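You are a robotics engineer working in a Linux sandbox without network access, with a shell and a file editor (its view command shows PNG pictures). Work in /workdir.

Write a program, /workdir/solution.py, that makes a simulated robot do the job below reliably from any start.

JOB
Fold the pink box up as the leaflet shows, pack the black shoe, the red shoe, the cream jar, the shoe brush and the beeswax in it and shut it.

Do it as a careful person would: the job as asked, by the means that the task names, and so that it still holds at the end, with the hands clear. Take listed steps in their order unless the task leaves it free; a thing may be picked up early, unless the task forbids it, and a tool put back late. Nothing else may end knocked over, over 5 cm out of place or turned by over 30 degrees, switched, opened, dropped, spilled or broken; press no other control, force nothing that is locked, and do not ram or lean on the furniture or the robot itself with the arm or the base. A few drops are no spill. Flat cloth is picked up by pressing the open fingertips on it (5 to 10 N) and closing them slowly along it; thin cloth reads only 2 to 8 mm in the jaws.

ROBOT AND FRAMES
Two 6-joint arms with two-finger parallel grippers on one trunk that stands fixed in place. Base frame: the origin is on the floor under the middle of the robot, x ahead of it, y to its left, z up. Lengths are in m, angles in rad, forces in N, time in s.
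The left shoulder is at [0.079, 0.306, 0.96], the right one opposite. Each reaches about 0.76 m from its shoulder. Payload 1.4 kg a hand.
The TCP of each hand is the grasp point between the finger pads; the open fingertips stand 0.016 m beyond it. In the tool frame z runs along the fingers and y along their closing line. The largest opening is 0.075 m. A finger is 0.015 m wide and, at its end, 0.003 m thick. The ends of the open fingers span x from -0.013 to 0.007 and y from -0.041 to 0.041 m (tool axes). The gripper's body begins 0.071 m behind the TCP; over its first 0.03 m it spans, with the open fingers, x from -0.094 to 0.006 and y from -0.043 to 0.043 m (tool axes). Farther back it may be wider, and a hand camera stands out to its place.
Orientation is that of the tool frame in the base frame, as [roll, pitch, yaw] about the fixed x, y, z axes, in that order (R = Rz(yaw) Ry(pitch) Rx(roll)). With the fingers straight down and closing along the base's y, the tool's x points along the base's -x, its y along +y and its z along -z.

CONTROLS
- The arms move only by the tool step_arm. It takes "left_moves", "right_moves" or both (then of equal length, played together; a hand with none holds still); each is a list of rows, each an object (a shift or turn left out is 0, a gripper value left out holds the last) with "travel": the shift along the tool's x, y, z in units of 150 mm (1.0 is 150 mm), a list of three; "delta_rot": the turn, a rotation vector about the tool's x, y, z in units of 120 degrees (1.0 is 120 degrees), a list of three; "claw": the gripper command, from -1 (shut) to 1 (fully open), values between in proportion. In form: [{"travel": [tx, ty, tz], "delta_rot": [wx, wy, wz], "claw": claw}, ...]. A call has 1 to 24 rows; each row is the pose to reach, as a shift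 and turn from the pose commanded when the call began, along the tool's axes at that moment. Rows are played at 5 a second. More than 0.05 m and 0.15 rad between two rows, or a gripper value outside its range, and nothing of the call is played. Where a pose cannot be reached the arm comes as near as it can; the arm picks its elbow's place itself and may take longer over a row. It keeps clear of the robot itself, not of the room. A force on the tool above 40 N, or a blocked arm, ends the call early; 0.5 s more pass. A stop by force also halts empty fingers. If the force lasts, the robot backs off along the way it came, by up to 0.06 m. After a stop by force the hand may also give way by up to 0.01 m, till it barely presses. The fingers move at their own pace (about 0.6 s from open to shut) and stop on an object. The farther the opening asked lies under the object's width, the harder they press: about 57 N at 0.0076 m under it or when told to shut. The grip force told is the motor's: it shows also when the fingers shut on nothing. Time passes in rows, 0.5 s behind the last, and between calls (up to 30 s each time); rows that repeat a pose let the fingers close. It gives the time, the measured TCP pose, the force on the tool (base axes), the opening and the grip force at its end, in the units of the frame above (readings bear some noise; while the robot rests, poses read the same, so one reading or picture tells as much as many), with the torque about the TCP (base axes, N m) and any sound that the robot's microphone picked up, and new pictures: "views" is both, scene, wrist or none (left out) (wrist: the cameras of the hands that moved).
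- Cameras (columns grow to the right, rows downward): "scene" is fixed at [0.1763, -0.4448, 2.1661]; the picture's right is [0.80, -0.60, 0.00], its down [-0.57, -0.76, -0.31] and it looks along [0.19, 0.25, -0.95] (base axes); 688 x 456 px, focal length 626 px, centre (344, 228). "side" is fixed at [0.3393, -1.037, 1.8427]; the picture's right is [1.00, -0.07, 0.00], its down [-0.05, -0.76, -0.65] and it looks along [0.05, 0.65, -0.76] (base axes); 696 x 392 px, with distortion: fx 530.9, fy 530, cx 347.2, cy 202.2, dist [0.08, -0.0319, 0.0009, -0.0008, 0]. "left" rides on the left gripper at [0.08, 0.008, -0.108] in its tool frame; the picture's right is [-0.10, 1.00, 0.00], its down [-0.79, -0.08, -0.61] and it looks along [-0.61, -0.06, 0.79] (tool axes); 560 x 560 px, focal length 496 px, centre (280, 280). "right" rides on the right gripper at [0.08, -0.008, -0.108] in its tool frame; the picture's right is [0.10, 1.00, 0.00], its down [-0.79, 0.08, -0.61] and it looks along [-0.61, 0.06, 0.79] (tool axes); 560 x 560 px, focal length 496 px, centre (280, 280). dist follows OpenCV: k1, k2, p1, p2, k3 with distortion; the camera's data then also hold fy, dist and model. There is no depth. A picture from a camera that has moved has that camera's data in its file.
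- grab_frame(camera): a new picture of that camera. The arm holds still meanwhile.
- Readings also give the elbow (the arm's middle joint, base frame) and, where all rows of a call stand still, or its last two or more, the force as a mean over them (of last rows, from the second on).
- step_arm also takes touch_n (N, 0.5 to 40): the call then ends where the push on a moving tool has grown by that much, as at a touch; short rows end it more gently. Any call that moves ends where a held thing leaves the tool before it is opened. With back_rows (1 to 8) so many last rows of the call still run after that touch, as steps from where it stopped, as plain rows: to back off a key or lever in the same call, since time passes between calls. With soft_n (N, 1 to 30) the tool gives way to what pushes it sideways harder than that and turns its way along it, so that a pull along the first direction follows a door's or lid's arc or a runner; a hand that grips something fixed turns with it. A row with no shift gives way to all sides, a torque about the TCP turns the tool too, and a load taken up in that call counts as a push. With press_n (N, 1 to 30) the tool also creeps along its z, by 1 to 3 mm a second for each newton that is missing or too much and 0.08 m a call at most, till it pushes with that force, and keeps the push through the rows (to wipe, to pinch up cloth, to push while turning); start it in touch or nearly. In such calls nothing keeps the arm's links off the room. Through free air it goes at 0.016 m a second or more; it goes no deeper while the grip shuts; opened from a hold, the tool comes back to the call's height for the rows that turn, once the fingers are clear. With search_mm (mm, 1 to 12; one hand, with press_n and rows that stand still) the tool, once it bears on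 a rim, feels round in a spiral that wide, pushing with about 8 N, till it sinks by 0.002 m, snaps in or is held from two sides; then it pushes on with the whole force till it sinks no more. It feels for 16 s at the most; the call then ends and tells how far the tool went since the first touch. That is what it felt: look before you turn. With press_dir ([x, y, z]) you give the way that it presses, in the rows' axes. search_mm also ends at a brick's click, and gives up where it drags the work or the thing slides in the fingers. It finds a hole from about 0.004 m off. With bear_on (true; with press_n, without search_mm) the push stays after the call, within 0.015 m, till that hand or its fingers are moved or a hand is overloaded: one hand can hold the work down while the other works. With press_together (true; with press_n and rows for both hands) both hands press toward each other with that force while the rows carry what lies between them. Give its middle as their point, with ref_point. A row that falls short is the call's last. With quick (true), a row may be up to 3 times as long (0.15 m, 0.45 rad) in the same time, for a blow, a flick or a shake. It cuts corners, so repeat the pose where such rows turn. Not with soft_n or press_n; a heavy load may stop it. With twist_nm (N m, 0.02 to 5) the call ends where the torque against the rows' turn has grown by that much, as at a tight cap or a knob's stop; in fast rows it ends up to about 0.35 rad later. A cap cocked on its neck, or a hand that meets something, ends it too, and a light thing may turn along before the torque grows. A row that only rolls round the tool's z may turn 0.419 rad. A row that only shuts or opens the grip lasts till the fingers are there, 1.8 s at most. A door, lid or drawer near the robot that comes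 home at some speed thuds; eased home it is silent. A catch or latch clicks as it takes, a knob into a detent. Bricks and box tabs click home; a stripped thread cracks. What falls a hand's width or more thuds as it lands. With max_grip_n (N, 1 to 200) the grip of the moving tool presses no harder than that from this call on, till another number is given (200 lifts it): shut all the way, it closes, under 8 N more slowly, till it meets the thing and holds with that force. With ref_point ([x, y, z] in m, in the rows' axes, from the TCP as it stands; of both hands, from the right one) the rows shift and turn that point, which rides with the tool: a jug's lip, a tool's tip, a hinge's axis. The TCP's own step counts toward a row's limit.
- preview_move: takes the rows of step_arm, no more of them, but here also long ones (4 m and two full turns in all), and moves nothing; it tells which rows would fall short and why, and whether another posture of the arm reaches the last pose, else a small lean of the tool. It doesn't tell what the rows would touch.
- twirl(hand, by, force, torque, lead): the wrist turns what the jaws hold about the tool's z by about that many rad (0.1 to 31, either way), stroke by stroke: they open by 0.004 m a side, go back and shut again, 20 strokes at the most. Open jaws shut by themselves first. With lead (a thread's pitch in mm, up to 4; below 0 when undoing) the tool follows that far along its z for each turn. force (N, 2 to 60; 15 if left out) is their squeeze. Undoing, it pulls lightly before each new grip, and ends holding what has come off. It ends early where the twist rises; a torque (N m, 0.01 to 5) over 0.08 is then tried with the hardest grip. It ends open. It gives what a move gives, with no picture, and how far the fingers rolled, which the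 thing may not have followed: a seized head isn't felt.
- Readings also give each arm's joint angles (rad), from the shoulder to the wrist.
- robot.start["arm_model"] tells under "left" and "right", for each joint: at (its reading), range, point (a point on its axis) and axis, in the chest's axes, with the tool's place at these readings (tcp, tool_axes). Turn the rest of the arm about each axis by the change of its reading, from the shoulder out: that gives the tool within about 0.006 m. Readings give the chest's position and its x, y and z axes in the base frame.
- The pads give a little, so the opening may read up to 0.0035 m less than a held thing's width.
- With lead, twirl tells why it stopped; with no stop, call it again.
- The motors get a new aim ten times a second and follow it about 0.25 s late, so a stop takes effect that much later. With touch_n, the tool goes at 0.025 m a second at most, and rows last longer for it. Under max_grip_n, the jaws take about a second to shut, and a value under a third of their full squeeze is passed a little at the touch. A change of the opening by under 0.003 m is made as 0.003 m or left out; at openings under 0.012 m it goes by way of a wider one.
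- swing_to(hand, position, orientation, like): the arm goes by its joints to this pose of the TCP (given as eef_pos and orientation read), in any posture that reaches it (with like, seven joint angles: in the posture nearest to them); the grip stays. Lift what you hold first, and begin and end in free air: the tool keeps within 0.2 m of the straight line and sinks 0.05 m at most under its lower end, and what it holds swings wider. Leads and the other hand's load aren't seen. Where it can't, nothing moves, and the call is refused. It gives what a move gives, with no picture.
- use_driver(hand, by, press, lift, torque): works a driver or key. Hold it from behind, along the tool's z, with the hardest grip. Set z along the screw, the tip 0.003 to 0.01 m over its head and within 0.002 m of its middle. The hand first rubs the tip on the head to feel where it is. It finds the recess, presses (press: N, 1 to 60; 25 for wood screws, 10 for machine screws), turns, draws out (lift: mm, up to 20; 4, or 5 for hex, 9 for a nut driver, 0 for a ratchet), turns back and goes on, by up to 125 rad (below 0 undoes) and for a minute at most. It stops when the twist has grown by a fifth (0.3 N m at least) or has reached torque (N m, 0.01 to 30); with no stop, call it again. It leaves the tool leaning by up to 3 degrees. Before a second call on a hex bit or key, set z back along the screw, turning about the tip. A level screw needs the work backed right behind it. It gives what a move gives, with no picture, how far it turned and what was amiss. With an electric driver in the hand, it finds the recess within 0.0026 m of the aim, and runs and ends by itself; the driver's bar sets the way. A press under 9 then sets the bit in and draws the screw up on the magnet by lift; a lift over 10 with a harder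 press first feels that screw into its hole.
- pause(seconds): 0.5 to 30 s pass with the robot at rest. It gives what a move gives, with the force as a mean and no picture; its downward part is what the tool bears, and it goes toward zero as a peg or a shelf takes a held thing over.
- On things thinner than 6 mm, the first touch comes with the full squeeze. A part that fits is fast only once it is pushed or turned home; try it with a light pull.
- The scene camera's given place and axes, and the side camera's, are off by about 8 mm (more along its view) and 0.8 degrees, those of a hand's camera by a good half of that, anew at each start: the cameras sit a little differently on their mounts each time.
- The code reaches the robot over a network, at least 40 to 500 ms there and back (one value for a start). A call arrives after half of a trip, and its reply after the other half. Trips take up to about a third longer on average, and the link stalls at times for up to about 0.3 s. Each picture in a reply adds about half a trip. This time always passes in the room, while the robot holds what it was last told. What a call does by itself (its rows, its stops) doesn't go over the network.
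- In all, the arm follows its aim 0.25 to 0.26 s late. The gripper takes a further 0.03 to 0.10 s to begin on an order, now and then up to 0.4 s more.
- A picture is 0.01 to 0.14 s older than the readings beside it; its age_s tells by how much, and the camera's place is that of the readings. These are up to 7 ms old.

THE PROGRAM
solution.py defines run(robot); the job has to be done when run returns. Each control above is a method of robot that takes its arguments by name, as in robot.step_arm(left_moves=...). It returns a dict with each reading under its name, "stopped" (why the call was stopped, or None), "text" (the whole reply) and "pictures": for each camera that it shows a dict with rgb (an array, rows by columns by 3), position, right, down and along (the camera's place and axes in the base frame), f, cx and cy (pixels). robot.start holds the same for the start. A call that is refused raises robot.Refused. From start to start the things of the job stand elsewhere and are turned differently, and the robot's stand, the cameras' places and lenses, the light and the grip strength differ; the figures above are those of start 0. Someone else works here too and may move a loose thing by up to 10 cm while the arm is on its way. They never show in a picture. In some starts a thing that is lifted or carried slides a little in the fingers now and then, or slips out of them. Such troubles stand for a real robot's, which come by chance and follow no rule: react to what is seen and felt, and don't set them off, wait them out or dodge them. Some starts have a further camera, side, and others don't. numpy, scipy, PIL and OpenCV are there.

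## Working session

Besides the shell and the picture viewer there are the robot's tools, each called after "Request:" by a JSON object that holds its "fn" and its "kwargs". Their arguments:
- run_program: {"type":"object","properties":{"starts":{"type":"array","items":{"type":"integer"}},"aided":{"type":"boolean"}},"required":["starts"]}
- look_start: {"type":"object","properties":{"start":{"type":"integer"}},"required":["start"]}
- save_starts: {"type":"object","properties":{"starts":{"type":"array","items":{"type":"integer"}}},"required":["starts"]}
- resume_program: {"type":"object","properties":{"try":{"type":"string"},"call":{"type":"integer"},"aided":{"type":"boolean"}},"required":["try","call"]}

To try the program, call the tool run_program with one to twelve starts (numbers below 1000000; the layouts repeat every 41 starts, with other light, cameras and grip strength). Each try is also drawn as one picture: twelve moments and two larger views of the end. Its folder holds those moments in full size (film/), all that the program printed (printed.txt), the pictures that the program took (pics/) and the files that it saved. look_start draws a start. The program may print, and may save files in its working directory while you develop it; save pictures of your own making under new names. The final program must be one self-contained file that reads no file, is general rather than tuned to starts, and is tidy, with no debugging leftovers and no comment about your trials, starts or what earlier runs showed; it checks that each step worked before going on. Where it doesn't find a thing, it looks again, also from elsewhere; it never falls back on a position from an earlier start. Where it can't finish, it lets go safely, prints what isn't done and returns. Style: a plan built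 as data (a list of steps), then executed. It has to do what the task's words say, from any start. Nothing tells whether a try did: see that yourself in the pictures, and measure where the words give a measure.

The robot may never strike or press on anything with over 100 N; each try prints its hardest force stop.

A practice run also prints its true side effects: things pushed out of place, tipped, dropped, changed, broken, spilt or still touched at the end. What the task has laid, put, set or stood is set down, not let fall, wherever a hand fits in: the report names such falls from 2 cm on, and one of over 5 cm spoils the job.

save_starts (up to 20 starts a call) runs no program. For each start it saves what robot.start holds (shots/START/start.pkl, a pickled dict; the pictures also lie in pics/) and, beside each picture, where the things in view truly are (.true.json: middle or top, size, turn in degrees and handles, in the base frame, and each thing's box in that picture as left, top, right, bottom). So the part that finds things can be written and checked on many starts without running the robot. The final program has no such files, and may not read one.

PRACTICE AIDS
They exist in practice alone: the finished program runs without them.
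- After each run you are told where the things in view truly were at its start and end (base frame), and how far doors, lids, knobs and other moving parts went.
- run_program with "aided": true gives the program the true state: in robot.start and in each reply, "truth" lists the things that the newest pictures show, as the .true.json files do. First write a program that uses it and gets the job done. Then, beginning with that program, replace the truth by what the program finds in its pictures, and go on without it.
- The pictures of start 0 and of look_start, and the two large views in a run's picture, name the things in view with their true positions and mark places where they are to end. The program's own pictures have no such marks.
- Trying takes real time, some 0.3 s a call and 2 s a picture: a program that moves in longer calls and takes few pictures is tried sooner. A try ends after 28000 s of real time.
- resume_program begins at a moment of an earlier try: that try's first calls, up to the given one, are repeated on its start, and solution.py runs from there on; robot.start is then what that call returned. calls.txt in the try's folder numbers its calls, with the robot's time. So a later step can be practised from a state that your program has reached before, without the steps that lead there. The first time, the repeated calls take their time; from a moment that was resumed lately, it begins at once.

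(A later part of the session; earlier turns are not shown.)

```bash
cd /workdir; python3 - <<'EOF'
p='/workdir/src/f_plan.py'; s=open(p).read()
s=s.replace('''def nearby(''','''class Pinch(Way):
    """The jaws hold an upright wall from above."""

    def __init__(self, wall, thickness, roll, lean):
        self.frame, self.wall, self.gap, self.cost = np.eye(4), wall, thickness + 25, abs(lean) / 10
        self.turn = rz(roll) @ DOWN @ ry(lean) @ shift(z=-TIP)

    def at(self, height, share=0.0):
        return Pose(self.frame @ self.wall @ shift(z=height) @ self.turn, self.gap * (1 - share))

    def outline(self):
        return [self.at(55), self.at(28), self.at(0), self.at(0, 1)]


def pinches(walls, thickness):
    return [Pinch(wall, thickness, roll, lean) for wall in walls for roll in (0, 180) for lean in (-30, -15, 0, 15, 30)]


def front_pinches(*places):
    return pinches([shift(x, -67.4, 25) for x in places], 9.6)


def nearby(''')
s=s.replace('''        self.ways, self.poses = np.array(ways)[room > 0], poses[room > 0]
''','''        self.ways, self.poses = np.array(ways)[room > 0], poses[room > 0]
''')
open(p,'w').write(s)
p='/workdir/src/g_fold.py'; s=open(p).read()
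s=s.replace('''        travel(hold.arm, hold.at(65))
        hold.arm.move(hold.at(10))
        hold.arm.settle(1.5)
        hold.arm.move(hold.at(0), hold.at(0, 1), step=5)
''','''        take_hold(hold)
''').replace('''        hold.arm.move(hold.at(0), step=8)
        hold.arm.move(hold.at(65))
''','''        let_go(hold)
''').replace('''def take_places(''','''def take_hold(hold):
    if length(hold.arm.goal.point() - hold.at(60).point()) > 30:
        travel(hold.arm, hold.at(60))
    hold.arm.move(hold.at(45), hold.at(28))
    hold.arm.settle(1.5)
    hold.arm.move(hold.at(8), hold.at(3), hold.at(0), *[hold.at(0, 1)] * 3, step=10)


def let_go(hold):
    hold.arm.move(*[hold.at(0)] * 3, hold.at(15), hold.at(60), step=15)


def take_places(''')
a=s.index('class LidStroke(Finger)')
s=s[:a]+'''class LidStroke(Finger):
    """The back of the shut fingers goes under the edge of the lid's flap and raises lid and back wall."""

    WIDTH, TILT, MOST = 201.5, 8.0, 104.0

    def beside(self, height):
        return self.at(self.WIDTH + 12, height, 30, 0.0)

    def under(self, angle, rest=0.0):
        """The edge lies on the fingers' back at an angle; rest is where the lid springs back to."""
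        need, overlap = np.interp(angle, (rest, rest + 26, 100), (0, 260, 220)) / self.WIDTH, 20.0
        lean, slant = np.interp(angle, (20, 80), (30, 10)), max(angle, 35)
        x = self.WIDTH * cos(angle) + 6 - overlap * sin(lean)
        return self.at(x, self.WIDTH * sin(angle) - overlap * cos(lean), lean, 0.0, (-need * cos(90 - slant), need * sin(90 - slant)))

    def outline(self):
        return [self.beside(70), self.beside(3)] + [self.under(angle) for angle in (10, 35, 60, 80, self.MOST)]


def raise_lid_ways(angles, name):
    frame = crease_frame(angles, name)
    strokes = [LidStroke(frame, sense, pitch, along) for sense in (1, -1) for pitch in (-30, -15, 0, 15) for along in (-60, 0, 60)]
    return (Ways(strokes, surface(angles, family(name))),
            Ways(front_pinches(-60, 0, 60), swept({**angles, "lid": 22}, name, 45, 70, 86)))


def raise_lid(cell, name, stroke, hold):
    arm, toe = stroke.arm, hold.frame @ shift(y=-72.2)
    tilted = hold.at(0, 1).moved(toe @ rx(stroke.TILT) @ inverse(toe))
    hold.arm.move(tilted, turn=2)
    show("tilt", hold); cell.look("scene"); print(truebox())
    arm.move(*[stroke.beside(70)] * 2, stroke.beside(25))
    arm.settle(1.5)
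    arm.move(stroke.beside(3), stroke.under(7), step=8)
    show("under", stroke)
    arm.move(*[stroke.under(angle) for angle in range(10, 35, 4)], step=10)
    show(34, stroke)
    hold.arm.move(hold.at(0, 1), turn=2)
    show("level", stroke)
    for top in (68, 88, stroke.MOST):
        arm.move(*[stroke.under(angle) for angle in np.arange(top - (32 if top == 68 else 16), top + 1, 4)], step=16)
        show(top, stroke)
    cell.call("pause", seconds=3)
    arm.move(*[stroke.under(angle, 58) for angle in range(100, 49, -5)], step=20)
    arm.move(Pose(shift(z=50) @ arm.goal.tool))
    show("back", stroke)
    cell.world.set_angle(name, 50, 6)
    cell.world.set_angle("lid", 13, 4)


'''
s=s.replace("TRAY_HOLDS = holds([(x, y) for x in (-70, 0, 70) for y in (-25, 15)], (0, 45, 90, 135), (0, 0, -10))\n\n\n","")
s=s.replace("TRAY_HOLDS","front_pinches(-85, -40, 40, 85)")
open(p,'w').write(s)
p='/workdir/src/h_move.py'; s=open(p).read()
a=s.index('class Carry('); b=s.index('def best_carry')
s=s[:a]+'''def carry_ways(angles):
    sides = [name for name in ("left side", "right side") if angles[name] > 75]
    walls = [crease_frame(angles, name) @ ry(90 - 86) @ shift(y=y, z=23) @ rz(90) for name in sides for y in (-35, 0, 35)]
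    ways = pinches(walls, CARD) + (front_pinches(-70, 0, 70) if angles["inner wall"] > 80 else [])
    return Ways(ways, surface(angles, sides + family("front wall")))


'''+s[b:]
a=s.index('def carry(cell')
s=s[:a]+'''def carry(cell, pinch, boxes):
    world, arm = cell.world, pinch.arm
    take_places(cell, pinch)
    take_hold(pinch)
    show("clamped", pinch)
    start = inverse(world.box())
    arm.move(*[pinch.at(0, 1).moved(box @ start) for box in boxes[1:]], step=14, turn=5)
    arm.settle(1.5)
    pinch.frame = boxes[-1]
    world.state[world.BOX] = place_of(boxes[-1])
    let_go(pinch)
    leave_places(cell, pinch)
    world.doubt_box(8, 3)
    return world.see_box(cell.look("scene"), None, (8, 5, 4, 3, 2, 2))


'''
open(p,'w').write(s)
EOF
cat > t1.py <<'EOF'
from maps import *
Y=(-30,-15,0,15,30,45,60,75,90)
xs=(320,360,400,440,480); ys=(-90,-30,30,90)
j=raise_lid_ways(F,'back wall'); print(len(j[0].ways),j[0].room,j[1].room)
fmap('lid2',[j],Y,xs,ys)
A={**F,'back wall':50,'lid':13}
for n in ('left wing','right wing'): j=wing_ways(A,n); print([(round(w.pitch),w.sense,w.ahead,round(r)) for w,r in zip(j[0].ways,j[0].room)]); fmap(n,[j],Y,xs,ys)
A={**F,'back wall':38,'lid':13,'left wing':83,'right wing':83}
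fmap('flap',[flap_ways(A,'lid flap')],Y,xs,ys)
EOF
python3 t1.py
```

```text
24 [22. 22. 22. 22. 22. 22. 22. 22. 22. 22. 22. 22. 22. 22. 22. 22. 22. 22. 22. 22. 22. 22. 22. 22.] [0.  0.6 0.1 0.6 0.1 0.6 0.1 0.6 0.1 0.6 0.  0.6]
lid2 0.003 s
       yaw -30    |  yaw -15    |   yaw 0     |   yaw 15    |   yaw 30    |   yaw 45    |   yaw 60    |   yaw 75    |   yaw 90   
480    .  .  .  . |  .  .  .  . |  1  1  1  . |  .  1  1  . |  .  1  1  . |  .  .  .  . |  .  .  .  . |  .  .  .  . |  .  .  .  .
440    .  .  .  . |  .  .  1  . |  1  1  1  . |  1  1  1  1 |  1  1  1  . |  .  .  .  . |  .  .  .  . |  .  .  .  . |  .  .  .  .
400    .  .  .  . |  1  1  1  1 |  1  1  1  1 |  1  1  1  1 |  1  1  1  0 |  .  .  .  . |  .  .  .  . |  .  .  .  . |  .  .  .  .
360    .  1  1  1 |  1  1  1  1 |  1  1  1  1 |  1  1  1  1 |  .  .  .  . |  .  .  .  . |  .  .  .  . |  .  .  .  . |  .  .  .  .
320    1  1  1  1 |  1  1  1  1 |  1  1  1  1 |  1  1  1  1 |  .  .  .  . |  .  .  .  . |  .  .  .  . |  .  .  .  . |  .  .  .  .
[(-20, 1, 0, 16), (-20, 1, 25, 16), (-20, 1, 50, 16), (-40, 1, 0, 3), (-40, 1, 25, 3), (-40, 1, 50, 3), (-20, -1, 0, 18), (-20, -1, 25, 18), (-20, -1, 50, 18), (-40, -1, 0, 18), (-40, -1, 25, 18), (-40, -1, 50, 18), (-55, -1, 0, 7), (-55, -1, 25, 7), (-55, -1, 50, 7), (-70, -1, 0, 7), (-70, -1, 25, 7), (-70, -1, 50, 7), (-85, -1, 0, 2), (-85, -1, 25, 2), (-85, -1, 50, 2)]
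left wing 0.003 s
       yaw -30    |  yaw -15    |   yaw 0     |   yaw 15    |   yaw 30    |   yaw 45    |   yaw 60    |   yaw 75    |   yaw 90   
480    .  .  .  . |  .  .  .  . |  .  .  .  . |  .  1  1  1 |  .  1  1  1 |  .  1  1  1 |  .  .  .  . |  .  .  .  . |  1  1  .  .
440    .  .  .  . |  .  .  .  . |  .  .  .  . |  .  .  1  1 |  1  1  1  1 |  1  1  1  1 |  .  1  1  1 |  .  .  .  . |  .  1  1  .
400    .  .  .  . |  .  .  .  . |  .  .  .  . |  .  1  1  1 |  1  1  1  1 |  .  .  .  . |  .  .  .  . |  .  .  .  . |  .  1  1  .
360    .  .  .  . |  .  .  .  . |  .  .  .  . |  .  .  .  . |  .  .  .  . |  .  .  .  . |  .  .  .  . |  .  .  .  . |  .  .  1  1
320    .  .  .  . |  .  .  .  . |  .  .  .  . |  .  .  .  . |  .  .  .  . |  .  .  .  . |  .  .  .  . |  .  .  .  . |  .  .  .  .
[(20, 1, 0, 18), (20, 1, 25, 18), (20, 1, 50, 17), (40, 1, 0, 18), (40, 1, 25, 18), (40, 1, 50, 18), (55, 1, 0, 10), (55, 1, 25, 10), (55, 1, 50, 10), (70, 1, 0, 6), (70, 1, 25, 6), (70, 1, 50, 6), (20, -1, 0, 14), (20, -1, 25, 14), (20, -1, 50, 14), (40, -1, 0, 3), (40, -1, 25, 3), (40, -1, 50, 3)]
right wing 0.002 s
       yaw -30    |  yaw -15    |   yaw 0     |   yaw 15    |   yaw 30    |   yaw 45    |   yaw 60    |   yaw 75    |   yaw 90   
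480    .  .  .  . |  .  .  .  . |  .  .  .  . |  .  .  .  . |  .  .  .  . |  .  1  1  1 |  .  .  1  1 |  .  .  .  1 |  .  .  1  1
440    .  .  .  . |  .  .  .  . |  .  .  .  . |  .  .  .  . |  .  .  1  1 |  1  1  1  1 |  .  1  1  1 |  .  1  1  1 |  .  1  1  .
400    .  .  .  . |  .  .  .  . |  .  .  .  . |  .  .  .  . |  .  1  1  1 |  1  1  1  1 |  1  1  1  1 |  1  1  1  1 |  .  1  1  .
360    .  .  .  . |  .  .  .  . |  .  .  .  . |  .  .  .  . |  1  1  1  1 |  1  1  1  1 |  1  1  1  1 |  1  1  1  1 |  1  1  .  .
320    .  .  .  . |  .  .  .  . |  .  .  .  . |  .  1  1  1 |  1  1  1  1 |  1  1  1  1 |  1  1  1  1 |  .  .  .  . |  .  .  .  .
flap 0.005 s
       yaw -30    |  yaw -15    |   yaw 0     |   yaw 15    |   yaw 30    |   yaw 45    |   yaw 60    |   yaw 75    |   yaw 90   
480    1  1  1  1 |  1  1  1  1 |  1  1  1  1 |  1  1  1  . |  .  .  .  . |  .  .  .  . |  .  .  .  . |  .  .  .  . |  1  1  1  1
440    1  1  1  1 |  1  1  1  1 |  1  1  1  1 |  1  0  .  . |  .  .  .  . |  .  .  .  . |  1  .  .  . |  1  1  .  1 |  1  1  1  1
400    1  1  1  1 |  1  1  1  1 |  1  1  1  . |  1  .  .  . |  .  .  .  . |  1  1  .  . |  1  1  .  . |  1  1  1  1 |  1  1  1  1
360    1  1  1  1 |  1  1  1  1 |  1  1  1  . |  .  .  .  . |  .  .  .  . |  1  0  .  . |  1  1  1  . |  1  1  1  1 |  1  1  1  1
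320    1  1  1  1 |  1  1  1  1 |  1  1  .  . |  .  .  .  . |  .  .  .  . |  .  .  1  . |  .  .  .  1 |  .  .  .  1 |  .  .  .  .
```

```bash
cd /workdir && ls && ls src && wc -l src/*.py
```

```text
__pycache__
dev.py
dry.py
dryrun.py
fit1.py
fit2.py
lib0.py
lib1.py
lib2.py
log.pkl
maps.py
mk.sh
mont.py
off1.py
off2.py
off3.py
off4.py
off5.py
old
pics
runs
scan1.py
scan2.py
shots
solution.py
src
start0
t0.py
t1.py
tab.py
top.py
v
x1.py
x2.py
x3.py
x4.py
x5.py
y1.py
y2.py
y3.py
y4.py
y5.py
y6.py
y7.py
y8.py
y9.py
a_geom.py
b_box.py
c_arm.py
d_see.py
e_start.py
f_plan.py
g_fold.py
h_move.py
  231 src/a_geom.py
   86 src/b_box.py
  193 src/c_arm.py
  239 src/d_see.py
   91 src/e_start.py
  165 src/f_plan.py
  313 src/g_fold.py
   50 src/h_move.py
 1368 total
```

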